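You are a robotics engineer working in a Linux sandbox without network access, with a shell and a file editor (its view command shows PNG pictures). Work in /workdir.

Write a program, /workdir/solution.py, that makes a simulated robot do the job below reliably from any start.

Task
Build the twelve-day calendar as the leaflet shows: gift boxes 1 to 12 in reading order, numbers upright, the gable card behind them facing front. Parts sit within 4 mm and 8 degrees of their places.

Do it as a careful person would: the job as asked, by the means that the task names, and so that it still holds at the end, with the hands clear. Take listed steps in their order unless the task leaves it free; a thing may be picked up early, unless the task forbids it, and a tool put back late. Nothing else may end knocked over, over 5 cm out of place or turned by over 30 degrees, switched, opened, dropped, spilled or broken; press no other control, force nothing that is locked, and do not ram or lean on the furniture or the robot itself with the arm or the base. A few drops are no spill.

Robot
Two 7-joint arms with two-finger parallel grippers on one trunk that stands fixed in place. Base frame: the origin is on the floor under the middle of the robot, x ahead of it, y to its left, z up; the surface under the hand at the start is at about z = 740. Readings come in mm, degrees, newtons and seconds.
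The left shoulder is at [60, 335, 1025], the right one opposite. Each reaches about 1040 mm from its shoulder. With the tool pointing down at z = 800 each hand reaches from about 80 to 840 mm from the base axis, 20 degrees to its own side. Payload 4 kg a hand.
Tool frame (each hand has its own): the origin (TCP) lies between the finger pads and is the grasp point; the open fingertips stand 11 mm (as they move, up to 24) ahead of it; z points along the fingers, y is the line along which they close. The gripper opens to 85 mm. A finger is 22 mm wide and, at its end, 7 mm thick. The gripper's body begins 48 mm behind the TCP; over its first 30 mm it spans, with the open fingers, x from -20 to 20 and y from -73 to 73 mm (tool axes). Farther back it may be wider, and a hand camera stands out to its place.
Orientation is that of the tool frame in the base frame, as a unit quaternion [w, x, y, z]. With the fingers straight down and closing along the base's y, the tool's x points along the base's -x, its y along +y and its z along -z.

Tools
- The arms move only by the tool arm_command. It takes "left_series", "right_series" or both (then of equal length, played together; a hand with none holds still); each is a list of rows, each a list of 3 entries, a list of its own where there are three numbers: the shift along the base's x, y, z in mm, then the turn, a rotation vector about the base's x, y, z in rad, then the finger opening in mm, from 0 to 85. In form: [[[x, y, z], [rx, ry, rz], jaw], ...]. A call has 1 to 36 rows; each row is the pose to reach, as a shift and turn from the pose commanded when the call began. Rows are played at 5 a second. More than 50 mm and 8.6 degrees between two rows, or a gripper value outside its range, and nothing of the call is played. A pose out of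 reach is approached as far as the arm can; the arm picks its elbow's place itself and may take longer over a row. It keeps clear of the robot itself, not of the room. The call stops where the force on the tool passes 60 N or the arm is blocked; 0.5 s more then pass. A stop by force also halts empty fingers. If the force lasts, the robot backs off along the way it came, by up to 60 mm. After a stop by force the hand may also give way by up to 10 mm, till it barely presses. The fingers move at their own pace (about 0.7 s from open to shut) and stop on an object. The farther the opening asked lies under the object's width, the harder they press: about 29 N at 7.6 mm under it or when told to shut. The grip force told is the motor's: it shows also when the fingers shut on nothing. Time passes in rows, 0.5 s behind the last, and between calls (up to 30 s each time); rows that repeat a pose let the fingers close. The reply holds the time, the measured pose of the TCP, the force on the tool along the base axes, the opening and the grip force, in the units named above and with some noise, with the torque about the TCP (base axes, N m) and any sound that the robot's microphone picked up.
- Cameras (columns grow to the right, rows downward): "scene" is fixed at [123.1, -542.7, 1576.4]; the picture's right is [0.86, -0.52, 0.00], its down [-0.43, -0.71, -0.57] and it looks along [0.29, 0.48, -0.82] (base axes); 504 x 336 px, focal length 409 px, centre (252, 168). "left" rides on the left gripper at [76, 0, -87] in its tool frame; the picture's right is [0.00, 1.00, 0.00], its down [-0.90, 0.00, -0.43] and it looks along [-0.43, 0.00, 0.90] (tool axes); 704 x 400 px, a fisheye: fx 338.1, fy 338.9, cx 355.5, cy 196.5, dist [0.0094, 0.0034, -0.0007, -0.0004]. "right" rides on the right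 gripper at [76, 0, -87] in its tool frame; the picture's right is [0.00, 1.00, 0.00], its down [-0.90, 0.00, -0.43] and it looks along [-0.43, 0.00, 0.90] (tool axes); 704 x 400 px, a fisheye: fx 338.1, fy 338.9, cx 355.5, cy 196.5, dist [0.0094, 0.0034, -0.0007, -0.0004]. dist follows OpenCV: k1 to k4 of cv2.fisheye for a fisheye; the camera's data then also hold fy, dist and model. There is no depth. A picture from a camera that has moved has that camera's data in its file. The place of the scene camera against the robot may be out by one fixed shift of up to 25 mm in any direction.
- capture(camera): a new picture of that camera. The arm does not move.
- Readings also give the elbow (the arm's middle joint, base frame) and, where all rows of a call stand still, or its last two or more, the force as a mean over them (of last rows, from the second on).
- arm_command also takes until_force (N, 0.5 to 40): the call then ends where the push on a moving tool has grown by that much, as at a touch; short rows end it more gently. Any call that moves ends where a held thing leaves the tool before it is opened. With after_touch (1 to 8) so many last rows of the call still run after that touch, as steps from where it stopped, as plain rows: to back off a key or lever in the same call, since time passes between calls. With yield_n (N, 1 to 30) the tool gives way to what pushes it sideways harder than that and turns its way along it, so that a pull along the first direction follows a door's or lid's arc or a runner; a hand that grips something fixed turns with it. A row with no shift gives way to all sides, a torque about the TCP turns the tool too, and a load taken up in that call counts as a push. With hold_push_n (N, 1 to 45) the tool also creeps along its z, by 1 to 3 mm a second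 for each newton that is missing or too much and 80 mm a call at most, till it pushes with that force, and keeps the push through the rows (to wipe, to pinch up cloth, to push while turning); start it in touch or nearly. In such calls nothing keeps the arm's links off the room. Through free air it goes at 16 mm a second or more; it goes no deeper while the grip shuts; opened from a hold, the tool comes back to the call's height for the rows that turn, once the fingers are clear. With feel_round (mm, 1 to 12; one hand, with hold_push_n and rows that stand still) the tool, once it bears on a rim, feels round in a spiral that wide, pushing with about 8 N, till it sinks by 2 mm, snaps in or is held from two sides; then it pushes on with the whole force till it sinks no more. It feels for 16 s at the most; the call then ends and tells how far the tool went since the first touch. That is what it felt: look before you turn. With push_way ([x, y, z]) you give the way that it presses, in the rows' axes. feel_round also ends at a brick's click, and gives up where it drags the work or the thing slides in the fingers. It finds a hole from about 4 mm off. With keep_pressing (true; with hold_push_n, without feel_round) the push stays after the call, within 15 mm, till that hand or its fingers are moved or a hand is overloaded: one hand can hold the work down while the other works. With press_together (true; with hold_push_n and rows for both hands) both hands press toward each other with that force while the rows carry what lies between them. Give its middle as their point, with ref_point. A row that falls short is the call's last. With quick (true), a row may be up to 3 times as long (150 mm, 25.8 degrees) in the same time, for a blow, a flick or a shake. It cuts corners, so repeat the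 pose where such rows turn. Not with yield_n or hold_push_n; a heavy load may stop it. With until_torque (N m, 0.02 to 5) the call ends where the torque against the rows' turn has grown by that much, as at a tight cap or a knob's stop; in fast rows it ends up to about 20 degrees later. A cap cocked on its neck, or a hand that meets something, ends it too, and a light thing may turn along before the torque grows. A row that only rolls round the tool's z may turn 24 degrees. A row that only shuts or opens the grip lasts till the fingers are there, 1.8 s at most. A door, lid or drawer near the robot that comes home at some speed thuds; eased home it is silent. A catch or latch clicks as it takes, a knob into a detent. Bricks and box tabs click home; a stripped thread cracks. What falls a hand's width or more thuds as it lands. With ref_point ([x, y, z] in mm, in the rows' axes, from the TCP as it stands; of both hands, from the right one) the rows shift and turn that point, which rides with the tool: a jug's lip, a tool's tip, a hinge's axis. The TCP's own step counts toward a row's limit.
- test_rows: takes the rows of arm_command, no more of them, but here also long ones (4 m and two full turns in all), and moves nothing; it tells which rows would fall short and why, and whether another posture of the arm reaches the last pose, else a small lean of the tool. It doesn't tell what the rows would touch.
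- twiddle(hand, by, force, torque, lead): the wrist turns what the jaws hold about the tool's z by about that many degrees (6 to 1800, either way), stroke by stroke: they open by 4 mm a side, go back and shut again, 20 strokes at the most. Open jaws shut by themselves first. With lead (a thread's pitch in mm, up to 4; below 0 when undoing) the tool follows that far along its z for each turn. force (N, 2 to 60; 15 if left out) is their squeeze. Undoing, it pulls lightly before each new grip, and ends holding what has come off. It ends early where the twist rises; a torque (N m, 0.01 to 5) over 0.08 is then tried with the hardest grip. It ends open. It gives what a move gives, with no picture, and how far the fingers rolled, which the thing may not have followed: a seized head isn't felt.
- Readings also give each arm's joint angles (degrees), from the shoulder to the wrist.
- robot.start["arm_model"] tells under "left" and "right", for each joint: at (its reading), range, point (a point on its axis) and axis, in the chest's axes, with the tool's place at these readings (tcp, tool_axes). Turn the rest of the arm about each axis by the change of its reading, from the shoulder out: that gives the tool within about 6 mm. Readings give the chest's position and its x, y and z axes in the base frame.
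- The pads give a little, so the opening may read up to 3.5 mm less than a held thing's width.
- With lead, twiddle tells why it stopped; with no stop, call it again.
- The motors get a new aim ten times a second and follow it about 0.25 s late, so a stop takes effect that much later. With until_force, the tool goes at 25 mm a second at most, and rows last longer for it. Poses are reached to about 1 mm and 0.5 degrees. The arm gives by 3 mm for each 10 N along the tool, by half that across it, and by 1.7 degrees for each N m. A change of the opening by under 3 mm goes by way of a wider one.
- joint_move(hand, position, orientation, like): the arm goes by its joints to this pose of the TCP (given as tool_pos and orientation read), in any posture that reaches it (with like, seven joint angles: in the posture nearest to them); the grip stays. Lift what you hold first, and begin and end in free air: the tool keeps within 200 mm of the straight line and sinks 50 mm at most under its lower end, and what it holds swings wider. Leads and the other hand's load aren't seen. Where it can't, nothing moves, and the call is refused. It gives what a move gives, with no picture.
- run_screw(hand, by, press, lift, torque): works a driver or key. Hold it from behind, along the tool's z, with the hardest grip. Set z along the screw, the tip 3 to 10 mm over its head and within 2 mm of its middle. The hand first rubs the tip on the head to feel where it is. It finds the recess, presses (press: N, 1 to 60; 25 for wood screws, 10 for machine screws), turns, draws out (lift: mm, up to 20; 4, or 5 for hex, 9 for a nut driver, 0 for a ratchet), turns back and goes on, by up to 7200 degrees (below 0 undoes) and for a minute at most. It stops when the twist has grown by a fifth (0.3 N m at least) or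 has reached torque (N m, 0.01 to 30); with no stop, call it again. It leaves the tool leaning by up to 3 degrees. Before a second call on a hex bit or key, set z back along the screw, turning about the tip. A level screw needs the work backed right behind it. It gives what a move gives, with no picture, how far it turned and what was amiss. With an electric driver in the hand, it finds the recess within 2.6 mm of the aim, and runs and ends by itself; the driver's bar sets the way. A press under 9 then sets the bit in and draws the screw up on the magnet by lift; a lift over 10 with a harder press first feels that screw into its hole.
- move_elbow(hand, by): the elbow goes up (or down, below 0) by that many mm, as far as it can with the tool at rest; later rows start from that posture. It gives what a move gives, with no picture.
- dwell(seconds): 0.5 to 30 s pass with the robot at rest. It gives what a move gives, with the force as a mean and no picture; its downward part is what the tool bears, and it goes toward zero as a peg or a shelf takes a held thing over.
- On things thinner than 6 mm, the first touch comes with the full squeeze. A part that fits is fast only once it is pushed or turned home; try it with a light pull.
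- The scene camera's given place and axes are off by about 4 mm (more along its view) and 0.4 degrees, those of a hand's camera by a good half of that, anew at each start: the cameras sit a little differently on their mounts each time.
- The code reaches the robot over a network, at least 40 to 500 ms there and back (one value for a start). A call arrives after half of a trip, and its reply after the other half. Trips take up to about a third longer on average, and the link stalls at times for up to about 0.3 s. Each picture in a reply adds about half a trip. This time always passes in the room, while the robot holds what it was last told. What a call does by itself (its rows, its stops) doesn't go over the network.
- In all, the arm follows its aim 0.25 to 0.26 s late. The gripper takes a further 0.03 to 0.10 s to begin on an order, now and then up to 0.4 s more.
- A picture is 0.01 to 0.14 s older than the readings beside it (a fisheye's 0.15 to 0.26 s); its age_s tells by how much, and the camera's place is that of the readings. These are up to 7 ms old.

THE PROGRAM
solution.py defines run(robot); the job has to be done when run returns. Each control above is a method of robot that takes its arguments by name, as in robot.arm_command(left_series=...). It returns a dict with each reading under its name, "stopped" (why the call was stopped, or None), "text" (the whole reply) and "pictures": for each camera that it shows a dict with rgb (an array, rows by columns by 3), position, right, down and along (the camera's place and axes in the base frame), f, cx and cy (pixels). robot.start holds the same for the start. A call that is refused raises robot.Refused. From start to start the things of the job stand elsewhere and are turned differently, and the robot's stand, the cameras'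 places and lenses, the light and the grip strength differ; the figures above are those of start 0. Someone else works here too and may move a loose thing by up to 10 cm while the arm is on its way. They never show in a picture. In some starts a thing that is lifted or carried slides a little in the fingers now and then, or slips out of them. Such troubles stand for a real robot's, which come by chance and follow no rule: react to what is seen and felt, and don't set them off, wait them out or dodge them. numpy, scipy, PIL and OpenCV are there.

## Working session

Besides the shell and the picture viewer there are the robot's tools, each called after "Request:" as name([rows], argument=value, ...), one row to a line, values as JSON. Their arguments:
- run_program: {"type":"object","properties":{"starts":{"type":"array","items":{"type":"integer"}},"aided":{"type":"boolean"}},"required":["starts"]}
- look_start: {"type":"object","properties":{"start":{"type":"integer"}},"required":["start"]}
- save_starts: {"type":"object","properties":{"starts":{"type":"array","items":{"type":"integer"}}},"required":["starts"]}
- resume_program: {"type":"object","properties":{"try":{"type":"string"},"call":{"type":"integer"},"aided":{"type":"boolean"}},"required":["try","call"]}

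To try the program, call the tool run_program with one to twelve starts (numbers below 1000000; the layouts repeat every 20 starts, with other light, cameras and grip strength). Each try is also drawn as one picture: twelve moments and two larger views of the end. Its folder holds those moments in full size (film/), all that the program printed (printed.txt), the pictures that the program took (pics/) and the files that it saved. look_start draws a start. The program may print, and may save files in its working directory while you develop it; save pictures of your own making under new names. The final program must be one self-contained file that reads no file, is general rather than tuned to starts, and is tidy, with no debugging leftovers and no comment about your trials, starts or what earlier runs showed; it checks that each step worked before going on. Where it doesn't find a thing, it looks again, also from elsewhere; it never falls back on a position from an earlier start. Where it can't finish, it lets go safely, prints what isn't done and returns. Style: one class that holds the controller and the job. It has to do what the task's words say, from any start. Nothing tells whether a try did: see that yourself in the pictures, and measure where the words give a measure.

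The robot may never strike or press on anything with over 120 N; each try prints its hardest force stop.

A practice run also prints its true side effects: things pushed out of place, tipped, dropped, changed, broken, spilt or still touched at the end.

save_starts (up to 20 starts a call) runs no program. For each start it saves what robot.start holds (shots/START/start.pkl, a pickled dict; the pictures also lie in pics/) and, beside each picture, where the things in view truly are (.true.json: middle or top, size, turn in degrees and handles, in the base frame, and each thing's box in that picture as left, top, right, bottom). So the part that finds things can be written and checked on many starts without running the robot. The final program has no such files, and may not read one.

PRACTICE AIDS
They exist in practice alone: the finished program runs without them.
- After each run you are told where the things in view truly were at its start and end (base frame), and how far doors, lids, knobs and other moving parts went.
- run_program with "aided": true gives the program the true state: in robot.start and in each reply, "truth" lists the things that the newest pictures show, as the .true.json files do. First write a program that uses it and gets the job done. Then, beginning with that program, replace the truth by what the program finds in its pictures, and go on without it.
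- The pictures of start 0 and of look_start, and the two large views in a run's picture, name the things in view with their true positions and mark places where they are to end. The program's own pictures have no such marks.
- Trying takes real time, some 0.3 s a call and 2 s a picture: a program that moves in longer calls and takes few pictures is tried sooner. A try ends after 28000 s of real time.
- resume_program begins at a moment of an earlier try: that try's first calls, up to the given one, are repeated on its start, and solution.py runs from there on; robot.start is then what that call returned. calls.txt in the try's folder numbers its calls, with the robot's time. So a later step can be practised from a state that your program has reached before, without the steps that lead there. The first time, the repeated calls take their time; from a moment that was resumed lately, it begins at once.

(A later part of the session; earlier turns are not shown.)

View /workdir/runs/009_start0/film.png

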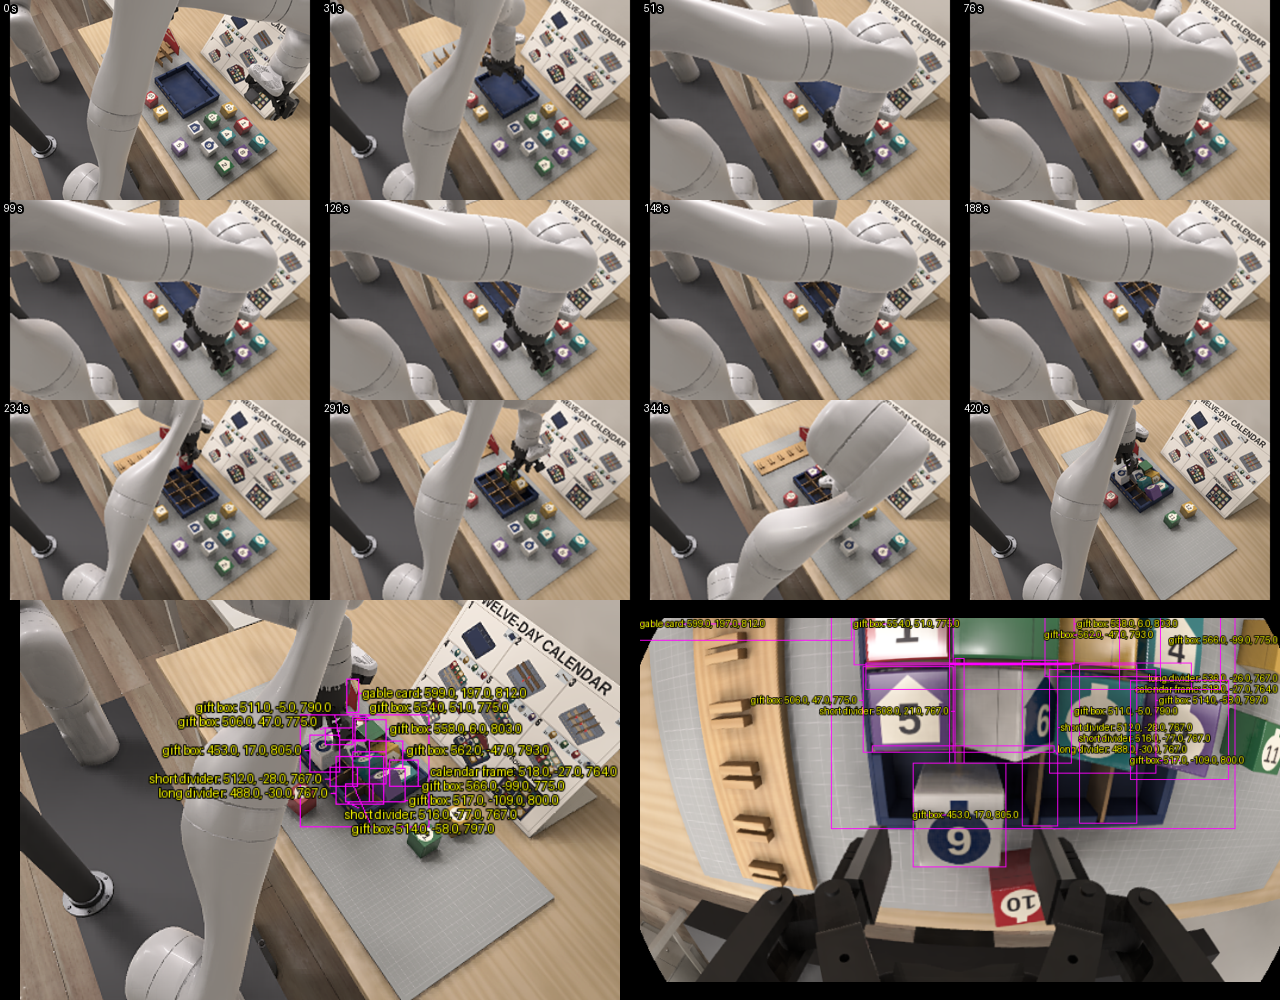

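```bash
cd /workdir && cat src/a_head.py && cat src/b_see.py
```

```text
"""Builds the twelve-day calendar: dividers, numbered gift boxes, gable card.

Poses are 4x4 matrices in the base frame (mm, degrees). A hand's pose has z up along the
hand, the fingers closing along y and the camera on its -x side. A part's pose has x along
the reading direction and y toward the calendar's back. Its origin is the middle of the
underside (frame, dividers, card) or of the labelled top (boxes).
"""
from itertools import product
from types import SimpleNamespace

import cv2
import numpy as np
from scipy.ndimage import gaussian_filter1d
from scipy.optimize import linear_sum_assignment
from scipy.spatial.transform import Rotation

# Robot.
HANDS = ('left', 'right')
SHOULDER = {'left': np.array([60., 335., 1025.]), 'right': np.array([60., -335., 1025.])}
WRIST, ARM_REACH, WRIST_TURN = 310., 722., 160.
CAMERA = np.array([-76., 0., 87.])
TOOL_DOWN = np.diag([-1., 1., -1.])
PARK = {'left': (320, 470, 1030, 180), 'right': (320, -380, 1030, 180)}
TIP_BY_OPENING = ([0, 20, 44, 56, 70, 85], [24., 23.8, 21.8, 19.9, 16.2, 10.8])

# Kit, as the leaflet shows it.
MAT_Z = 746.
FLOOR, RIM, FRAME_X, FRAME_Y = 6., 36., 105.5, 87.
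PITCH, GRID_Y, CARD_SLOT_Y = 49., -6., 77.5
BOX, BOX_HEIGHT = 43., 46.
RACK_PITCH, RACK_BOARD = 50., 12.
RACK_ORDER = ('short', 'short', 'short', 'long', 'long', 'card')
PLATE_OUTLINE = {
    'long': [(99, 0), (102, 3), (102, 30)],
    'short': [(74, 0), (77, 3), (77, 30)],
    'card': [(77, 0), (80, 3), (80, 70), (0, 108)],
}
BOX_COLOUR = dict(enumerate(
    'red green yellow teal purple white teal purple white red green yellow'.split(), 1))
HUE = {'red': 356., 'yellow': 42., 'green': 133., 'teal': 183., 'purple': 262.}
HOUSE = [(0, 19.9), (17.8, 4.2), (15.7, 4.2), (15.7, -17.2), (-15.7, -17.2), (-15.7, 4.2),
         (-17.8, 4.2)]
DIGIT_STROKES = {
    '0': [[0, 7, 3, 6, 4.3, 2, 4.3, -2, 3, -6, 0, -7, -3, -6, -4.3, -2, -4.3, 2, -3, 6, 0, 7]],
    '1': [[-4.3, 4, .3, 7, .3, -7], [-4.3, -7, 5, -7]],
    '2': [[-4.2, 4, -2.7, 6.3, 0, 7, 2.8, 6.3, 4, 3.7, 3, 1, -2.5, -3.7, -4.3, -7, 4.7, -7]],
    '3': [[-4.2, 4.3, -2.5, 6.5, 0, 7, 2.8, 6.3, 3.9, 3.8, 2.6, 1.2, -1, .3, 3, -.8, 4.3, -3.6,
           3, -6.3, 0, -7, -2.8, -6.4, -4.4, -4]],
    '4': [[2.6, -7.3, 2.6, 7, -4.8, -3.6, 5.2, -3.6]],
    '5': [[3.9, 7, -3.3, 7, -3.8, .3, 0, 2, 3, 1, 4.3, -2.4, 3, -6, 0, -7, -2.8, -6.4, -4.3, -4.3]],
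    '6': [[3.8, 5, 2.3, 6.7, 0, 7, -2.9, 5.3, -4.1, 0, -3.2, -5, 0, -7, 3, -6, 4.3, -2.6, 3, .9,
           0, 1.9, -3.9, -.8]],
    '7': [[-4.5, 7, 4.3, 7, 1, 1.5, -.8, -3, -1.3, -7.3]],
    '8': [[0, .4, -3, 1.6, -3.9, 4, -2.7, 6.4, 0, 7.1, 2.7, 6.4, 3.9, 4, 3, 1.6, 0, .4, -3.2, -.9,
           -4.3, -3.5, -3, -6.3, 0, -7.1, 3, -6.3, 4.3, -3.5, 3.2, -.9, 0, .4]],
    '9': [[-3.8, -5, -2.3, -6.7, 0, -7, 2.9, -5.3, 4.1, 0, 3.2, 5, 0, 7, -3, 6, -4.3, 2.6, -3, -.9,
           0, -1.9, 3.9, .8]],
}

# Spread of the expected pose for a fit: x, y, z, yaw, pitch, roll.
FIXED = 1e-3
ON_TABLE = (20, 20, FIXED, 10, FIXED, FIXED)


def pose(x=0., y=0., z=0., yaw=0., pitch=0., roll=0.):
    matrix = np.eye(4)
    matrix[:3, :3] = Rotation.from_euler('ZYX', [yaw, pitch, roll], degrees=True).as_matrix()
    matrix[:3, 3] = x, y, z
    return matrix


def coords(matrix):
    """x, y, z, yaw, pitch and roll of a pose."""
    return np.r_[matrix[:3, 3], Rotation.from_matrix(matrix[:3, :3]).as_euler('ZYX', degrees=True)]


def offset(base, other):
    """The coordinates of one pose in the axes of another."""
    return coords(np.linalg.inv(base) @ other)


def placed(matrix, points):
    return np.asarray(points, float) @ matrix[:3, :3].T + matrix[:3, 3]


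def wrap(angle):
    return (angle + 180.) % 360. - 180.


def grid(xs, ys, zs=(0.,)):
    return np.array(list(product(xs, ys, zs)), float)


def solve(residual, spread, scale, start=None, steps=5):
    """Robust Gauss-Newton with a zero-mean prior; gives the solution and its residuals."""
    spread = np.array(spread, float)
    x = np.zeros(len(spread)) if start is None else start.copy()
    free = np.flatnonzero(spread > FIXED)
    for _ in range(steps):
        r = residual(x)
        slope = np.stack([(residual(x + .1 * np.eye(len(x))[i]) - r) / .1 for i in free], 1)
        weighted = slope.T / (scale ** 2 + r ** 2)
        prior = 1 / spread[free] ** 2
        x[free] -= np.linalg.solve(weighted @ slope + np.diag(prior), weighted @ r + prior * x[free])
    return x, residual(x)


FRAME_CORNERS = grid((-FRAME_X, FRAME_X), (-FRAME_Y, FRAME_Y), (0, RIM))
BOX_CORNERS = grid((-BOX / 2, BOX / 2), (-BOX / 2, BOX / 2), (-BOX_HEIGHT, 0))
PLATE_CORNERS = {kind: np.array([(side * x, y, z) for x, z in outline for side in (-1, 1)
                                 for y in (-1.5, 1.5)], float)
                 for kind, outline in PLATE_OUTLINE.items()}
CARD_FACE = np.array([(side * x, -1.5, z) for x, z in ((77, 0), (80, 3), (80, 63), (0, 101))
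                      for side in (-1, 1)], float)
LID_POINTS = grid(np.arange(-19.5, 20), np.arange(-19.5, 20))


class Calendar:
    """The controller of both arms and the job."""

    def __init__(self, robot):
        self.robot = robot
        self.state = robot.start
        self.aim = {hand: self.hand_pose(hand) for hand in HANDS}
        self.jaw = {hand: 85. for hand in HANDS}
        self.mount = {hand: np.zeros(6) for hand in HANDS}
        self.white = {}
        self.labels = {number: self.draw_label(number) for number in BOX_COLOUR}
        self.label_bank = self.turned_labels()
        self.frame = None
        self.rack = None
        self.boxes = {}
        self.racked = list(range(len(RACK_ORDER)))
        self.seated = set()
        self.active = None

    # ------------------------------------------------------------------ pictures

    def shoot(self, hand):
        return self.view_of(hand, self.robot.capture(camera=hand)['pictures'][hand])

    def view_of(self, hand, picture):
        """A picture with its camera model and a mask of the pixels that show the room."""
        given = np.eye(4)
        axes = np.array([picture['right'], picture['down'], picture['along']]).T
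        given[:3, :3] = Rotation.from_matrix(axes).as_matrix()
        given[:3, 3] = picture['position']
        view = SimpleNamespace(
            hand=hand, given=given, eye=given @ pose(*self.mount[hand]), tool=self.hand_pose(hand),
            rgb=picture['rgb'].astype(np.float32), dist=picture['dist'],
            focal=np.array([picture['f'], picture['fy']]),
            centre=np.array([picture['cx'], picture['cy']]))
        rows, columns = np.indices(view.rgb.shape[:2])
        view.free = (np.hypot(columns - view.centre[0], rows - view.centre[1]) < 345).astype(np.uint8)
        view.free[[0, 1, -2, -1]] = 0
        half = self.state[hand + '_grip_width'] / 2
        tip = -self.tip(2 * half)
        for side in (-1, 1):
            pad = grid((-12, 12), (side * half, side * (half + 8)), (tip, tip + 38))
            back = grid((-10, 10), (side * (half + 5), side * (half + 17)), (tip + 34,))
            knuckle = grid((-21, 21), (side * (half + 1), side * (half + 30)), (tip + 38,))
            root = grid((-21, 21), (side * 8, side * 73), (62,))
            self.hide(view, placed(view.tool, np.vstack([pad, back])))
            self.hide(view, placed(view.tool, np.vstack([knuckle, root])))
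        self.hide(view, placed(view.tool, grid((-21, 21), (-30, 30), (48, 62))))
        if hand not in self.white:
            self.white[hand] = self.neutral_colour(view)
        view.rgb /= self.white[hand]
        return view

    def neutral_colour(self, view):
        """The camera's colour cast, from the least coloured part of the work area."""
        colours, seen = self.colours(view, grid(range(300, 700, 6), range(-400, 400, 6), (MAT_Z,)))
        colours = colours[seen & (colours.min(1) > 60) & (colours.max(1) < 250)]
        white = np.ones(3, np.float32)
        if len(colours) < 200:
            return white
        for _ in range(3):
            tint = np.ptp(np.log(colours / white), axis=1)
            grey = colours[tint <= np.percentile(tint, 30)]
            white = np.median(grey / grey.mean(1, keepdims=True), axis=0)
        return white

    def hide(self, view, corners, margin=6):
        """Masks a convex body out of a view."""
        ring = self.outline(view, corners)
        steps = np.linspace(0, 1, 8, endpoint=False)[:, None]
        border = np.vstack([corners[a] + steps * (corners[b] - corners[a])
                            for a, b in zip(ring, np.roll(ring, -1))])
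        polygon = [self.project(view, border).round().astype(np.int32)]
        cv2.fillPoly(view.free, polygon, 0)
        cv2.polylines(view.free, polygon, True, 0, 2 * margin)

    @staticmethod
    def project(view, points):
        local = (points - view.eye[:3, 3]) @ view.eye[:3, :3]
        radius = np.hypot(local[..., 0], local[..., 1]) + 1e-9
        angle = np.minimum(np.arctan2(radius, local[..., 2]), 1.7)
        bent = angle * np.polyval([*view.dist[::-1], 1.], angle ** 2)
        return local[..., :2] * (bent / radius)[..., None] * view.focal + view.centre

    @staticmethod
    def pixels(view, spots):
        """Interpolated colours at picture coordinates, and which of them show the room."""
        height, width = view.free.shape
        u = np.clip(spots[..., 0], 0, width - 1.001)
        v = np.clip(spots[..., 1], 0, height - 1.001)
        i, j = v.astype(int), u.astype(int)
        a, b = (v - i)[..., None], (u - j)[..., None]
        upper = view.rgb[i, j] * (1 - b) + view.rgb[i, j + 1] * b
        lower = view.rgb[i + 1, j] * (1 - b) + view.rgb[i + 1, j + 1] * b
        seen = (view.free[i, j] > 0) & (u == spots[..., 0]) & (v == spots[..., 1])
        return upper * (1 - a) + lower * a, seen

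    def colours(self, view, points):
        return self.pixels(view, self.project(view, points))

    @staticmethod
    def likeness(colours, material):
        """How much each colour looks like a material, from 0 to 1."""
        red, green, blue = np.moveaxis(np.log(colours + 4.), -1, 0)
        if material == 'blue':
            return np.clip((np.minimum(blue - green, blue - red - .08) - .1) / .1, 0, 1)
        if material == 'red':
            return np.clip((red - green - .4) / .25, 0, 1)
        return np.clip((red - blue - .14) / .14, 0, 1)

    @staticmethod
    def floor_plan(centre, half, step, height):
        """Points of a level raster, x along the columns and y along the rows."""
        xs = centre[0] + np.arange(-half[0], half[0] + step / 2, step)
        ys = centre[1] + np.arange(-half[1], half[1] + step / 2, step)
        return np.stack(np.broadcast_arrays(xs[None, :], ys[:, None], height), -1)

    def search(self, views, material, height, inside, outside, step=3.):
        """The level pose at which a pattern of a material fits best, and its score (at most 1)."""
        plan = self.floor_plan((520, 0), (360, 600), step, height)
        total, count = np.zeros(plan.shape[:2]), np.zeros(plan.shape[:2])
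        for view in views:
            colours, seen = self.colours(view, plan)
            weight = seen / np.linalg.norm(plan - view.eye[:3, 3], axis=-1) ** 6
            total += weight * (self.likeness(colours, material) - .5)
            count += weight
        evidence = cv2.GaussianBlur((total / (count + 1e-30)).astype(np.float32), (0, 0), .7)
        half = int(np.linalg.norm(outside, axis=1).max() / step) + 2
        best = (-1., None)
        for yaw in range(0, 360, 3):
            kernel = np.zeros((2 * half + 1,) * 2, np.float32)
            for points, sign in ((inside, 1.), (outside, -1.)):
                cells = (placed(pose(yaw=yaw), points)[:, :2] / step).round().astype(int) + half
                np.add.at(kernel, (cells[:, 1], cells[:, 0]), sign / len(points))
            response = cv2.filter2D(evidence, -1, kernel, borderType=cv2.BORDER_CONSTANT)
            _, score, _, (column, row) = cv2.minMaxLoc(response)
            if score > best[0]:
                best = (score, pose(*plan[row, column], yaw))
        return best[1], best[0]

    # ------------------------------------------------------------------ outlines

    @staticmethod
    def outline(view, corners):
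        """The corners on a convex body's outline, in order round it."""
        rays = corners - view.eye[:3, 3]
        rays /= np.linalg.norm(rays, axis=1, keepdims=True)
        ahead = rays.mean(0) / np.linalg.norm(rays.mean(0))
        across = np.cross(view.eye[:3, 1], ahead)
        flat = rays @ np.stack([across, np.cross(ahead, across)], 1)
        flat /= np.maximum(rays @ ahead, 1e-2)[:, None]
        return cv2.convexHull(1000 * flat.astype(np.float32), returnPoints=False).ravel()

    def trace(self, view, where, corners, material, reach):
        """Looks across the expected outline of a part for the place where its material ends.

        Gives the outline's points (part axes), where they were seen, the outward directions
        in the picture, and how many points were in view.
        """
        ring = self.outline(view, placed(where, corners))
        points, ahead = [], []
        for a, b in zip(corners[ring], corners[np.roll(ring, -1)]):
            length = np.linalg.norm(np.diff(self.project(view, placed(where, [a, b])), axis=0))
            if length < 4:
                continue
            count = max(int(length / 4), 3)
            along = (np.arange(count) + 1.)[:, None] / (count + 1)
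            points.append(a + along * (b - a))
            ahead.append(points[-1] + .001 * (b - a))
        points = np.vstack(points)
        spots = self.project(view, placed(where, points))
        tangent = self.project(view, placed(where, np.vstack(ahead))) - spots
        normal = tangent[:, ::-1] * [1, -1] / np.linalg.norm(tangent, axis=1, keepdims=True)
        steps = np.arange(-reach - 3, reach + 3.1, .5)
        colours, seen = self.pixels(view, spots[:, None] + steps[:, None] * normal[:, None])
        change = np.linalg.norm(gaussian_filter1d(colours, 1.5, axis=1, order=1), axis=2)
        like = self.likeness(colours, material)
        ends = np.clip(np.roll(like, 4, 1) - np.roll(like, -5, 1), 0, 1)
        peak = (change >= np.roll(change, 1, 1)) & (change > np.roll(change, -1, 1))
        usable = peak & np.roll(seen, 4, 1) & np.roll(seen, -5, 1) & (np.abs(steps) <= reach)
        score = change * ends * usable * (1 - .4 * np.abs(steps) / reach)
        k, i = score.argmax(1).clip(1, len(steps) - 2), np.arange(len(points))
        before, top, after = change[i, k - 1], change[i, k], change[i, k + 1]
        shift = steps[k] + .25 * (before - after) / np.minimum(before - 2 * top + after, -1e-6)
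        found = (score[i, k] > 1.5) & (ends[i, k] > .4)
        in_view = seen[:, np.abs(steps) <= 2.5].all(1).sum()
        return points[found], (spots + shift[:, None] * normal)[found], normal[found], in_view

    def misfit(self, view, where, traced):
        points, seen_at, normal, _ = traced
        return ((self.project(view, placed(where, points)) - seen_at) * normal).sum(1)

    def fit_outline(self, views, where, corners, material, spread, reaches=(12, 6, 3)):
        """Fits a part's pose to its outline; gives it and the share of the outline that agrees."""
        x = np.zeros(7)
        for reach in reaches:
            traced = [self.trace(view, where @ pose(*x[:6]), corners, material, reach)
                      for view in views]

            def residual(x):
                return np.concatenate([self.misfit(view, where @ pose(*x[:6]), t)
                                       for view, t in zip(views, traced)]) + x[6]

            x, errors = solve(residual, [*spread, .1], reach / 5, x)
        share = (np.abs(errors) < 1.2).sum() / max(sum(t[3] for t in traced), 30)
        return where @ pose(*x[:6]), share

    def fit_mounts(self, views, hand):
        """Finds how a camera sits on its hand from views of the frame from several sides."""
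        x, frame = np.zeros(13), self.frame
        spread = [20, 20, FIXED, 10, FIXED, FIXED, 2.5, 2.5, 2.5, .25, .25, .25, .2]

        def seat(x):
            for view in views:
                view.eye = view.given @ pose(*x[6:12])
            return frame @ pose(*x[:6])

        for reach in (14, 7, 3):
            traced = [self.trace(view, seat(x), FRAME_CORNERS, 'blue', reach) for view in views]

            def residual(x):
                where = seat(x)
                return np.concatenate([self.misfit(view, where, t)
                                       for view, t in zip(views, traced)]) + x[12]

            x, errors = solve(residual, spread, reach / 5, x)
        if (np.abs(errors) < 1.2).sum() < .65 * sum(t[3] for t in traced):
            return False
        self.frame, self.mount[hand] = seat(x), x[6:12]
        return True

    def face_front(self, views, frame):
        """Of a frame pose and its half turn, the one with the card slot at the back."""
        along = np.arange(-70, 71, 7.)
        slot_ys = np.array([GRID_Y - PITCH / 2, GRID_Y + PITCH / 2])
        dark = np.vstack([grid(along, (CARD_SLOT_Y + 1.5,), (RIM,)), grid((-100, 100), slot_ys, (RIM,))])
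        light = np.vstack([grid(along, (69,), (RIM,)), grid((-100, 100), -slot_ys, (RIM,))])

        def contrast(where):
            total = 0.
            for view in views:
                a, seen_a = self.colours(view, placed(where, light))
                b, seen_b = self.colours(view, placed(where, dark))
                total += np.clip(np.log((a[:, 2] + 4) / (b[:, 2] + 4)), -.4, .4)[seen_a & seen_b].sum()
            return total

        return max((frame, frame @ pose(yaw=180)), key=contrast)

    def spot_frame(self, views):
        rim = np.vstack([grid(np.linspace(-98, 98, 40), (-81, 81)),
                         grid((-100, 100), np.linspace(-80, 80, 32))])
        frame, score = self.search(views, 'blue', MAT_Z + .7 * RIM, rim, rim * [1.2, 1.24, 1])
        frame[2, 3] = MAT_Z
        return frame if score > .5 else None

    def spot_rack(self, views, slots):
        """The rack with parts in the given slots; its origin is under the middle of its row."""
        inside = [grid((-15, 0, 15), np.arange(-135, 120, 10.))]
        outside = [grid((-65, -55, 55, 65), np.arange(-150, 101, RACK_PITCH))]
        for slot in slots:
            half = PLATE_OUTLINE[RACK_ORDER[slot]][1][0]
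            y = (slot - 2.5) * RACK_PITCH
            if RACK_ORDER[slot] != 'card':
                xs = np.arange(45, half - 3, 3.)
                inside.append(grid(np.r_[xs, -xs], (y,)))
                outside.append(grid((-half - 14, -half - 8, half + 8, half + 14), (y,)))
        rack, score = self.search(views, 'wood', MAT_Z + RACK_BOARD + 15, np.vstack(inside),
                                  np.vstack(outside))
        rack[2, 3] = MAT_Z + RACK_BOARD
        return rack if score > .5 else None

    # ------------------------------------------------------------------ labels

    @staticmethod
    def draw_label(number, scale=8):
        """A box's label and its number as two layers, 64 mm square at 4 pixels a mm."""
        def cells(points):
            return ((np.reshape(points, (-1, 2)) + 32) * scale * 16 - 8).round().astype(np.int32)

        shape, digits = np.zeros((2, 64 * scale, 64 * scale), np.uint8)
        if number <= 6:
            cv2.fillPoly(shape, [cells(HOUSE)], 255, shift=4)
        else:
            turn = np.linspace(0, 2 * np.pi, 60)
            cv2.fillPoly(shape, [cells(15.55 * np.c_[np.cos(turn), np.sin(turn)] + [0, -3])], 255,
                         shift=4)
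            cv2.fillPoly(shape, [cells([-4, 8, -4, 18.2, 4, 18.2, 4, 8])], 255, shift=4)
        text = str(number)
        size = 1. if len(text) == 1 else .9
        for k, digit in enumerate(text):
            middle = [(k - (len(text) - 1) / 2) * 11.8, -4]
            strokes = [cells(np.reshape(s, (-1, 2)) * size + middle) for s in DIGIT_STROKES[digit]]
            cv2.polylines(digits, strokes, False, 255, round(2.3 * size * scale), shift=4)
        layers = np.dstack([shape, digits]).astype(np.float32) / 255
        return cv2.resize(layers, (256, 256), interpolation=cv2.INTER_AREA)

    def label_layers(self, number, points, blur):
        layers = cv2.GaussianBlur(self.labels[number], (0, 0), 4 * blur)
        spots = ((points[..., :2] + 32) * 4 - .5).astype(np.float32).reshape(-1, points.shape[-2], 2)
        return cv2.remap(layers, spots, None, cv2.INTER_LINEAR).reshape(*points.shape[:-1], 2)

    def turned_labels(self):
        """Unit patterns of every label on a disc, for turns in steps of 6 degrees."""
        square = self.floor_plan((0, 0), (21, 21), 1.5, 0.)
        disc = np.hypot(square[..., 0], square[..., 1]) <= 21.1
        turned = np.stack([placed(pose(yaw=-yaw), square[disc]) for yaw in range(0, 360, 6)])
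        bank = np.stack([self.label_layers(n, turned, .9) @ [1., -1.] for n in BOX_COLOUR])
        bank -= bank.mean(-1, keepdims=True)
        return disc, (bank / np.linalg.norm(bank, axis=-1, keepdims=True)).astype(np.float32)

    def fit_label(self, views, where, number, spread, blurs=(1.2, .6)):
        """Fits a box's pose to its label; gives it, the match (at most 1) and the body's colour."""
        x = np.zeros(6)
        sights = []
        for view in views:
            seen = self.colours(view, placed(where, LID_POINTS))[1]
            if seen.mean() > .7:
                sights.append((view, seen))
        if not sights:
            return where, 0., None
        for blur in blurs:
            design = np.c_[np.ones(len(LID_POINTS)), self.label_layers(number, LID_POINTS, blur),
                           LID_POINTS[:, :2] / 20]
            models = [(view, LID_POINTS[seen], design[seen], np.linalg.pinv(design[seen]))
                      for view, seen in sights]

            def compare(x):
                for view, points, terms, inverse in models:
                    colours = self.colours(view, placed(where @ pose(*x), points))[0]
                    shades = inverse @ colours
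                    yield colours - terms @ shades, terms[:, 1:3] @ shades[1:3], shades

            contrast = [np.linalg.norm(shades[1]) + 10 for _, _, shades in compare(x)]

            def residual(x):
                return np.concatenate([(error / c).ravel()
                                       for (error, _, _), c in zip(compare(x), contrast)])

            x, _ = solve(residual, spread, .2, x, steps=4)
        matches = [(pattern.var(0).sum() / (pattern.var(0).sum() + error.var(0).sum() + 30), shades)
                   for error, pattern, shades in compare(x)]
        match, shades = max(matches, key=lambda m: m[0])
        return where @ pose(*x), match, shades

    @staticmethod
    def colour_match(shades, number):
        """How well a lid's fitted shades (body, label, number) suit a box, from 0 to 1."""
        body, label = shades[0], shades[0] + shades[1]
        if (BOX_COLOUR[number] == 'white') != (label.sum() < body.sum()):
            return 0.
        if BOX_COLOUR[number] == 'white':
            return 1.
        red, green, blue = body / np.maximum(label, 1) * [1., 1., .95]
        hue = np.degrees(np.arctan2(np.sqrt(3) * (green - blue), 2 * red - green - blue))
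        return float(np.exp(-(wrap(hue - HUE[BOX_COLOUR[number]]) / 45) ** 2))

    def spot_boxes(self, view, height=MAT_Z + BOX_HEIGHT):
        """The upright boxes in a view, each with its pose and its score for every number."""
        disc, bank = self.label_bank
        span = min(1.25 * (view.eye[2, 3] - height), 420)
        plan = self.floor_plan(view.eye[:2, 3], (span, span), 1.5, height)
        colours, seen = self.colours(view, plan)
        pale = cv2.GaussianBlur(colours.min(-1).astype(np.float32), (0, 0), .5)
        area = disc.astype(np.float32)
        mean = cv2.filter2D(pale, -1, area / area.sum())
        energy = cv2.filter2D(pale ** 2, -1, area) - area.sum() * mean ** 2
        strength = np.zeros_like(pale)
        for pattern in (*bank[:6, ::3].mean(0), *bank[6:, ::3].mean(0)):
            kernel = np.zeros_like(area)
            kernel[disc] = pattern / np.linalg.norm(pattern)
            strength = np.maximum(strength, np.abs(cv2.filter2D(pale, -1, kernel)))
        strength /= np.sqrt(np.maximum(energy, 0) + area.sum() * 8 ** 2)
        strength *= cv2.filter2D(seen.astype(np.float32), -1, area / area.sum(),
                                 borderType=cv2.BORDER_CONSTANT) > .97
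        windows = np.lib.stride_tricks.sliding_window_view(np.pad(pale, 16, 'edge'), disc.shape)
        signs = np.array([-1. if colour == 'white' else 1. for colour in BOX_COLOUR.values()])
        found = []
        for _ in range(30):
            _, best, _, (column, row) = cv2.minMaxLoc(strength)
            if best < .6:
                break
            cv2.circle(strength, (column, row), 8, 0, -1)
            patches = windows[row:row + 5, column:column + 5][..., disc].reshape(-1, disc.sum())
            patches = patches - patches.mean(1, keepdims=True)
            fits = bank @ (patches / np.linalg.norm(patches, axis=1, keepdims=True)).T
            fits *= signs[:, None, None]
            index, turn, shift = np.unravel_index(fits.argmax(), fits.shape)
            if fits.max() < .68:
                continue
            centre = plan[row, column] + 1.5 * np.array([shift % 5 - 2, shift // 5 - 2, 0])
            where, match, shades = self.fit_label([view], pose(*centre, 6. * turn), index + 1,
                                                  ON_TABLE)
            if match < .7:
                continue
            cv2.circle(strength, (column, row), 22, 0, -1)
            reading = fits.max((1, 2)) - fits.max()
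            scores = {n: match * self.colour_match(shades, n) * np.exp(6 * reading[n - 1])
                      for n in BOX_COLOUR}
            found.append(SimpleNamespace(where=where, scores=scores))
        return found

    def name_boxes(self, views, height=MAT_Z + BOX_HEIGHT):
        """Numbers and poses of the boxes in some views, each number given once."""
        places = []
        for box in sorted((box for view in views for box in self.spot_boxes(view, height)),
                          key=lambda box: -max(box.scores.values())):
            if all(np.linalg.norm(offset(p.where, box.where)[:2]) > 30 for p in places):
                places.append(box)
        if not places:
            return {}
        table = np.array([list(place.scores.values()) for place in places])
        return {int(k + 1): places[i].where for i, k in zip(*linear_sum_assignment(-table))
                if table[i, k] > .4}

    # ------------------------------------------------------------------ readings

    def hand_pose(self, hand):
        w, x, y, z = self.state[hand + '_orientation']
        matrix = pose(*self.state[hand + '_tool_pos'])
        matrix[:3, :3] = Rotation.from_quat([x, y, z, w]).as_matrix() @ TOOL_DOWN
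        return matrix

    @staticmethod
    def tip(opening):
        """How far the fingertips stand ahead of the TCP."""
        return float(np.interp(opening, *TIP_BY_OPENING))
```

```bash
cd /workdir && cat src/c_move.py && cat src/d_job.py
```

```text
    # ------------------------------------------------------------------ motion

    @staticmethod
    def stretch(hand, where):
        """The distance from the shoulder to the wrist."""
        return np.linalg.norm(placed(where, (0, 0, WRIST)) - SHOULDER[hand])

    @staticmethod
    def bearing(hand, point):
        """The yaw at which the wrist is in the middle of its range."""
        dx, dy = point[:2] - SHOULDER[hand][:2]
        return 180. + np.degrees(np.arctan2(dy, dx))

    def twist(self, hand, where):
        """How far the wrist is turned from the middle of its range."""
        return wrap(coords(where)[3] - self.bearing(hand, where[:3, 3]))

    def pulled_in(self, hand, where):
        """The pose, shifted toward the shoulder as far as its reach asks."""
        where = where.copy()
        for _ in range(200):
            if self.stretch(hand, where) <= ARM_REACH:
                break
            toward = SHOULDER[hand][:2] - where[:2, 3]
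            where[:2, 3] += 2 * toward / np.linalg.norm(toward)
        return where

    def move(self, hand, *targets, jaw=None, step=40., touch=None, rest=1):
        """Takes a hand through some poses; False if a touch or a blockage ended the move."""
        if jaw is not None:
            self.jaw[hand] = float(jaw)
        path, last = [], self.aim[hand]
        for target in targets:
            a, b = coords(last), coords(target)
            for end, where in ((a, last), (b, target)):
                end[3] = self.bearing(hand, end) + self.twist(hand, where)
            count = int(np.ceil(max(np.linalg.norm((b - a)[:3]) / step,
                                    np.linalg.norm((b - a)[3:]) / 8, 1)))
            path += [pose(*(a + (b - a) * (k + 1) / count)) for k in range(count)]
            last = target
        path += [last] * rest
        for first in range(0, len(path), 36):
            base, part = self.aim[hand], path[first:first + 36]
            rows = [[(p[:3, 3] - base[:3, 3]).tolist(),
                     Rotation.from_matrix(p[:3, :3] @ base[:3, :3].T).as_rotvec().tolist(),
                     self.jaw[hand]] for p in part]
            guard = {'until_force': touch} if touch else {}
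            self.state = self.robot.arm_command(**{hand + '_series': rows}, **guard)
            if self.state['stopped']:
                self.aim[hand] = self.hand_pose(hand)
                return False
            self.aim[hand] = part[-1]
        self.aim[hand] = last @ pose(*(.5 * offset(last, self.hand_pose(hand))))
        return True

    def settle(self, hand, target, marks, tolerance=.6, tries=6):
        """Repeats a move until some points that ride with the hand lie right in the level plane."""
        for _ in range(tries):
            if not self.move(hand, target):
                return False
            error = placed(self.hand_pose(hand), marks) - placed(target, marks)
            if np.linalg.norm(error[:, :2], axis=1).max() < tolerance:
                break
        return True

    def set_jaw(self, hand, opening):
        """Opens or shuts the fingers where they are; gives the width that they then have."""
        self.jaw[hand] = float(opening)
        self.state = self.robot.arm_command(
            **{hand + '_series': [[[0., 0., 0.], [0., 0., 0.], self.jaw[hand]]] * 3})
        return self.state[hand + '_grip_width']

    @staticmethod
    def at_height(where, z):
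        where = where.copy()
        where[2, 3] = z
        return where

    def travel(self, hand, target, height, jaw=None):
        """Goes up to a height, across, and down to the target."""
        here = self.aim[hand]
        way = [self.pulled_in(hand, self.at_height(p, height)) for p in (here, target)
               if p[2, 3] < height - 1]
        if way and here[2, 3] < height - 1:
            if not self.move(hand, way.pop(0), rest=0):
                return False
        return self.move(hand, *way, target, jaw=jaw)

    def use(self, hand):
        """Makes room for one hand by parking the other."""
        if self.active not in (None, hand):
            self.travel(self.active, pose(*PARK[self.active]), 960, jaw=85)
        self.active = hand

    def look(self, hand, point, distance, yaw=None, pitch=8., slant=12., jaw=85):
        """A picture of a point from that far above it and at a slant from the vertical."""
        self.use(hand)
        yaw = 180. if yaw is None else yaw
        back = placed(pose(yaw=yaw), (-distance * np.tan(np.radians(slant)), 0, distance))
        where = self.pulled_in(hand, pose(*(point + back), yaw, pitch) @ pose(*-CAMERA))
        self.travel(hand, where, min(900., where[2, 3]), jaw=jaw)
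        return self.shoot(hand)

    # ------------------------------------------------------------------ survey

    def take_posture(self):
        """Brings both arms into an elbow-up posture with the wrists in mid range."""
        for hand in HANDS:
            self.state = self.robot.joint_move(
                hand=hand, position=[400, SHOULDER[hand][1], 1030], orientation=[0, 1, 0, 0],
                like=[0, 5, 0, 100, 0, 75, 0])
            self.aim[hand] = self.hand_pose(hand)

    def calibrate(self, hand):
        """Looks at the frame from three sides, to learn the camera's seat and the frame's pose."""
        middle = placed(self.frame, (0, 0, RIM))
        bearing = self.bearing(hand, middle)
        views = [self.look(hand, middle, distance, bearing + turn, pitch, 12 - pitch)
                 for turn, distance, pitch in ((-95, 200, -5), (0, 215, 10), (95, 200, -5))]
        self.frame, _ = self.fit_outline(views, self.frame, FRAME_CORNERS, 'blue', ON_TABLE, (24, 12))
        if not self.fit_mounts(views, hand):
            raise RuntimeError('the frame could not be measured')
        self.frame = self.face_front(views, self.frame)
        return views

    def survey(self):
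        views = []
        for hand, y in (('right', -200), ('left', 220)):
            self.move(hand, pose(600, y, 1130, 180, 5) @ pose(*-CAMERA))
            views.append(self.shoot(hand))
        self.active = 'left'
        self.frame = self.spot_frame(views)
        self.calibrate('right')
        self.calibrate('left')
        for view in views:
            view.eye = view.given @ pose(*self.mount[view.hand])
        self.rack = self.spot_rack(views, self.racked)
        self.boxes = self.name_boxes(views)

    def track_frame(self, view):
        frame, share = self.fit_outline([view], self.frame, FRAME_CORNERS, 'blue',
                                        (3, 3, FIXED, 2, FIXED, FIXED), (8, 4, 3))
        self.note('frame', offset(self.frame, frame), share)
        if share > .5:
            self.frame = frame
        return share > .5

    # ------------------------------------------------------------------ dividers and card

    def measure_racked(self, slot):
        kind = RACK_ORDER[slot]
        in_rack = pose(0, (slot - 2.5) * RACK_PITCH)
        where = self.rack @ in_rack
        yaw = coords(self.rack)[3] - 90
        if kind == 'card':
            view = self.look('left', placed(where, (0, -75, 0)), 270, yaw, 15, 0)
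            where, share = self.fit_outline([view], where, CARD_FACE, 'red', ON_TABLE)
        else:
            view = self.look('left', placed(where, (0, 0, 15)), 235, yaw, 0, 17)
            where, share = self.fit_outline([view], where, PLATE_CORNERS[kind], 'wood', ON_TABLE)
        self.note('racked', offset(self.rack @ in_rack, where), share)
        if share < .3:
            return None
        self.rack = where @ np.linalg.inv(in_rack)
        return where

    def plan_plate(self, slot, source, seat):
        """The hand's pose in the plate's axes, and the plate's goal, that suit the arm best."""
        kind = RACK_ORDER[slot]
        top = PLATE_OUTLINE[kind][-1][1]
        beside_card = RACK_ORDER[slot + 1:slot + 2] == ('card',)
        along = {'long': 68. if beside_card else 25., 'short': 0., 'card': 0.}[kind]
        depth = 28. if kind == 'card' else 12. if beside_card else 15.
        options = []
        for side, flip, lean in product((0, 180), (0,) if kind == 'card' else (0, 180),
                                        (0, 10, -10, 20, -20)):
            grip = pose(yaw=side) @ pose(-along, 0, top - depth, 0, lean) @ pose(z=self.tip(0))
            goal = seat @ pose(yaw=flip)
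            ends = (source @ pose(z=25) @ grip, goal @ pose(z=RIM + 10) @ grip)
            cost = abs(lean) + sum(3 * max(self.stretch('left', p) - ARM_REACH + 12, 0)
                                   + max(abs(self.twist('left', p)) - 110, 0) ** 2 / 50 for p in ends)
            cost += abs(self.twist('left', ends[0]) - self.twist('left', ends[1])) / 60
            options.append((cost, grip, goal))
        return min(options, key=lambda option: option[0])[1:]

    def set_plate(self, slot, place):
        hand, kind = 'left', RACK_ORDER[slot]
        corners = PLATE_CORNERS[kind]
        source = self.measure_racked(slot)
        grip, goal = self.plan_plate(slot, source, self.frame @ place)
        place = np.linalg.inv(self.frame) @ goal
        self.travel(hand, source @ pose(z=40) @ grip, 915, jaw=20)
        self.move(hand, source @ pose(z=40) @ grip)
        ok = self.move(hand, source @ grip, step=6, touch=4)
        self.note('down', ok, self.state['stopped'], offset(source @ grip, self.hand_pose(hand)))
        width = self.set_jaw(hand, 0)
        held = np.linalg.inv(self.hand_pose(hand)) @ source
        held[1, 3] = 0
        self.note('grip', width, self.state[hand + '_contact_force'])
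        self.debug_shot('gripped')
        self.move(hand, source @ pose(z=22) @ grip, step=8)
        self.racked.remove(slot)
        self.debug_shot('lifted')
        high = (source @ pose(z=118 if kind != 'card' else 50) @ grip)[2, 3]
        hover = pose(z=RIM - FLOOR + (22 if kind == 'card' else 10))
        ok = self.travel(hand, self.frame @ place @ hover @ np.linalg.inv(held), high)
        self.note('carried', ok, self.state['stopped'])
        view = self.shoot(hand)
        where, share = self.fit_outline([view], view.tool @ held, corners, 'wood',
                                        (3, 2, FIXED, .4, FIXED, FIXED), (10, 5, 3))
        self.note('held', offset(view.tool @ held, where), share)
        held = np.linalg.inv(view.tool) @ where
        self.hide(view, placed(where, corners))
        self.track_frame(view)
        goal = self.frame @ place
        marks = placed(held, corners[corners[:, 2] == 0])
        self.settle(hand, goal @ pose(z=RIM - FLOOR + 3) @ np.linalg.inv(held), marks, .7)
        self.note('settled', offset(goal, self.hand_pose(hand) @ held))
        self.debug_shot('above')
        ok = self.move(hand, goal @ pose(z=-1.5) @ np.linalg.inv(held), step=3, touch=5)
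        self.note('inserted', ok, offset(goal, self.hand_pose(hand) @ held), self.state[hand + '_contact_force'])
        self.set_jaw(hand, 16)
        self.move(hand, goal @ pose(z=50) @ np.linalg.inv(held), step=15, rest=0)
        self.debug_shot('released')

    # ------------------------------------------------------------------ boxes

    @staticmethod
    def cell(number):
        """Where a box's lid belongs in the frame."""
        row, column = divmod(number - 1, 4)
        return pose((column - 1.5) * PITCH, GRID_Y + (1 - row) * PITCH, FLOOR + BOX_HEIGHT)

    def obstacles(self, number):
        """Points on the level outlines of the things that fingers round a box could meet."""
        def ring(half_x, half_y):
            return np.vstack([grid(np.linspace(-half_x, half_x, int(half_x)), (-half_y, half_y)),
                              grid((-half_x, half_x), np.linspace(-half_y, half_y, int(half_y)))])

        points = [placed(self.frame, ring(FRAME_X, FRAME_Y))]
        points += [placed(where, ring(BOX / 2, BOX / 2))
                   for n, where in self.boxes.items() if n != number and n not in self.seated]
        points.append(placed(self.rack, ring(80, 140)))
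        return np.vstack(points)

    def finger_room(self, number, where):
        """The free gaps beside a box on the two sides where a hand at this pose has its fingers."""
        points = placed(np.linalg.inv(where), self.obstacles(number))
        ys = points[np.abs(points[:, 0]) < 14, 1]
        return np.array([np.min(side * ys[side * ys > 0], initial=99.) for side in (1, -1)]) - BOX / 2

    def has_neighbour(self, number, turn):
        """Whether a seated box stands under a finger when this one is set in with that grip."""
        row, column = divmod(number - 1, 4)
        beside = [(row + d, column) if turn % 180 == 0 else (row, column + d) for d in (-1, 1)]
        return any(divmod(n - 1, 4) in beside for n in self.seated)

    def strain(self, hand, lid):
        """The cost of working on a lid at a pose, given with the hand's yaw."""
        where = lid @ pose(z=65)
        if self.stretch(hand, where) > ARM_REACH or abs(self.twist(hand, where)) > WRIST_TURN:
            return np.inf
        return max(abs(self.twist(hand, where)) - 110, 0) ** 2 / 100

    def box_options(self, number, source, goal, final):
        """Ways to take a box from one pose to another as (cost, hand, turn), best first."""
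        options = []
        for hand, turn in product(HANDS, (0, 90, 180, 270)):
            a, b = source @ pose(yaw=turn), goal @ pose(yaw=turn)
            room = self.finger_room(number, a).min()
            cost = self.strain(hand, a) + self.strain(hand, b) + 3 * max(20 - room, 0)
            cost += abs(self.twist(hand, a) - self.twist(hand, b)) / 30 + 15 * (hand != self.active)
            cost += 8 * (final and self.has_neighbour(number, turn))
            if room > 9.5 and np.isfinite(cost):
                options.append((cost, hand, turn))
        return sorted(options)

    def free_spot(self, number, source):
        """A pose on the mat where a box can be put down and taken on to its cell."""
        goal = self.frame @ self.cell(number)
        obstacles = self.obstacles(number)
        best = (np.inf, None)
        for x, y in product(range(-560, -80, 20), range(-150, 131, 20)):
            point = placed(self.rack, (-x, y, 0))
            if np.linalg.norm(obstacles[:, :2] - point[:2], axis=1).min() < 50:
                continue
            if (np.abs(placed(np.linalg.inv(self.frame), point)[:2]) < (FRAME_X, FRAME_Y)).all():
                continue
            for yaw in range(0, 360, 90):
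                spot = pose(*point[:2], MAT_Z + BOX_HEIGHT, coords(source)[3] + yaw)
                there = self.box_options(number, source, spot, False)
                onward = there and self.box_options(number, spot, goal, True)
                if onward:
                    cost = there[0][0] + onward[0][0] + np.linalg.norm(offset(spot, source)[:2]) / 50
                    if cost < best[0]:
                        best = (cost, spot)
        return best[1]

    def carry_box(self, number, hand, turn, spot=None):
        self.use(hand)
        source = self.boxes[number]
        grip = pose(0, 0, self.tip(BOX) - 11, turn)
        self.travel(hand, source @ pose(z=55) @ grip, 900 if hand == 'left' else 860, jaw=62)
        view = self.shoot(hand)
        where, match, shades = self.fit_label([view], source, number, ON_TABLE, (2.5, 1.2, .6))
        self.note('box', number, hand, turn, offset(source, where), match)
        source = self.boxes[number] = where
        room = self.finger_room(number, source @ grip)
        play = np.clip((room - 7.5) / 2, 1, 7)
        grip = grip @ pose(y=(play[0] - play[1]) / 2)
        self.move(hand, source @ pose(z=17) @ grip, jaw=BOX + play.sum())
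        ok = self.move(hand, source @ grip, step=5, touch=4)
        width = self.set_jaw(hand, 30)
        self.note('grip', ok, room, width, self.state[hand + '_contact_force'])
        held = np.linalg.inv(self.hand_pose(hand)) @ source
        held = pose(held[0, 3], 0, held[2, 3], -turn)
        goal = self.frame @ self.cell(number) if spot is None else spot
        high = MAT_Z + FLOOR + 2 * BOX_HEIGHT + 8 - held[2, 3]
        ok = self.travel(hand, self.at_height(goal @ np.linalg.inv(held), high), high)
        self.note('carried', ok, self.state['stopped'])
        view = self.shoot(hand)
        where, match, shades = self.fit_label([view], view.tool @ held, number, (5, 5, 5, 3, 5, 5), (2.5, 1.2, .6))
        self.note('held', offset(view.tool @ held, where), match)
        held = np.linalg.inv(view.tool) @ where
        marks = placed(held, BOX_CORNERS[BOX_CORNERS[:, 2] < 0])
        if spot is None:
            self.hide(view, placed(where, BOX_CORNERS))
            self.track_frame(view)
            goal = self.frame @ self.cell(number)
            self.settle(hand, goal @ pose(z=RIM - FLOOR + 3) @ np.linalg.inv(held), marks, .7)
            self.note('settled', offset(goal, self.hand_pose(hand) @ held))
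        stop = -1.
        if spot is None and self.has_neighbour(number, turn):
            stop = self.tip(BOX) + held[2, 3] + 1.5
        ok = self.move(hand, goal @ pose(z=stop) @ np.linalg.inv(held), step=4, touch=4)
        self.note('inserted', ok, stop, offset(goal, self.hand_pose(hand) @ held), self.state[hand + '_contact_force'])
        self.set_jaw(hand, 52)
        self.move(hand, goal @ pose(z=20 + max(stop, 0)) @ np.linalg.inv(held), rest=0)
        self.move(hand, goal @ pose(z=55) @ grip, jaw=62)
        view = self.shoot(hand)
        where, match, shades = self.fit_label([view], goal, number, (5, 5, 10, 5, 10, 10), (2.5, 1.2, .6))
        self.note('placed', offset(goal, where), match)
        self.boxes[number] = where if spot is None else pose(*where[:2, 3], MAT_Z + BOX_HEIGHT, coords(where)[3])

    def set_box(self, number):
        goal = self.frame @ self.cell(number)
        options = self.box_options(number, self.boxes[number], goal, True)
        if not options:
            spot = self.free_spot(number, self.boxes[number])
            self.carry_box(number, *self.box_options(number, self.boxes[number], spot, False)[0][1:], spot)
            options = self.box_options(number, self.boxes[number], goal, True)
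        self.carry_box(number, *options[0][1:])
        self.seated.add(number)

    # ------------------------------------------------------------------ the job

    def build(self):
        self.take_posture()
        self.survey()
        self.note('survey', coords(self.frame), coords(self.rack), self.mount, sorted(self.boxes))
        for slot, y in ((3, GRID_Y + PITCH / 2), (4, GRID_Y - PITCH / 2)):
            self.set_plate(slot, pose(0, y, FLOOR))
        for slot, x in ((2, -PITCH), (1, 0), (0, PITCH)):
            self.set_plate(slot, pose(x, GRID_Y, FLOOR, 90))
        centre = np.mean([b[:3, 3] for b in self.boxes.values()], axis=0)
        views = [self.look('right', centre + [0, dy, 0], 260) for dy in (-60, 160)]
        self.boxes.update(self.name_boxes(views))
        for number in BOX_COLOUR:
            self.set_box(number)
        self.set_plate(5, pose(0, CARD_SLOT_Y, FLOOR))
        self.look('left', placed(self.frame, (0, 0, 50)), 250)
        self.use('right')


def run(robot):
    Calendar(robot).build()
```

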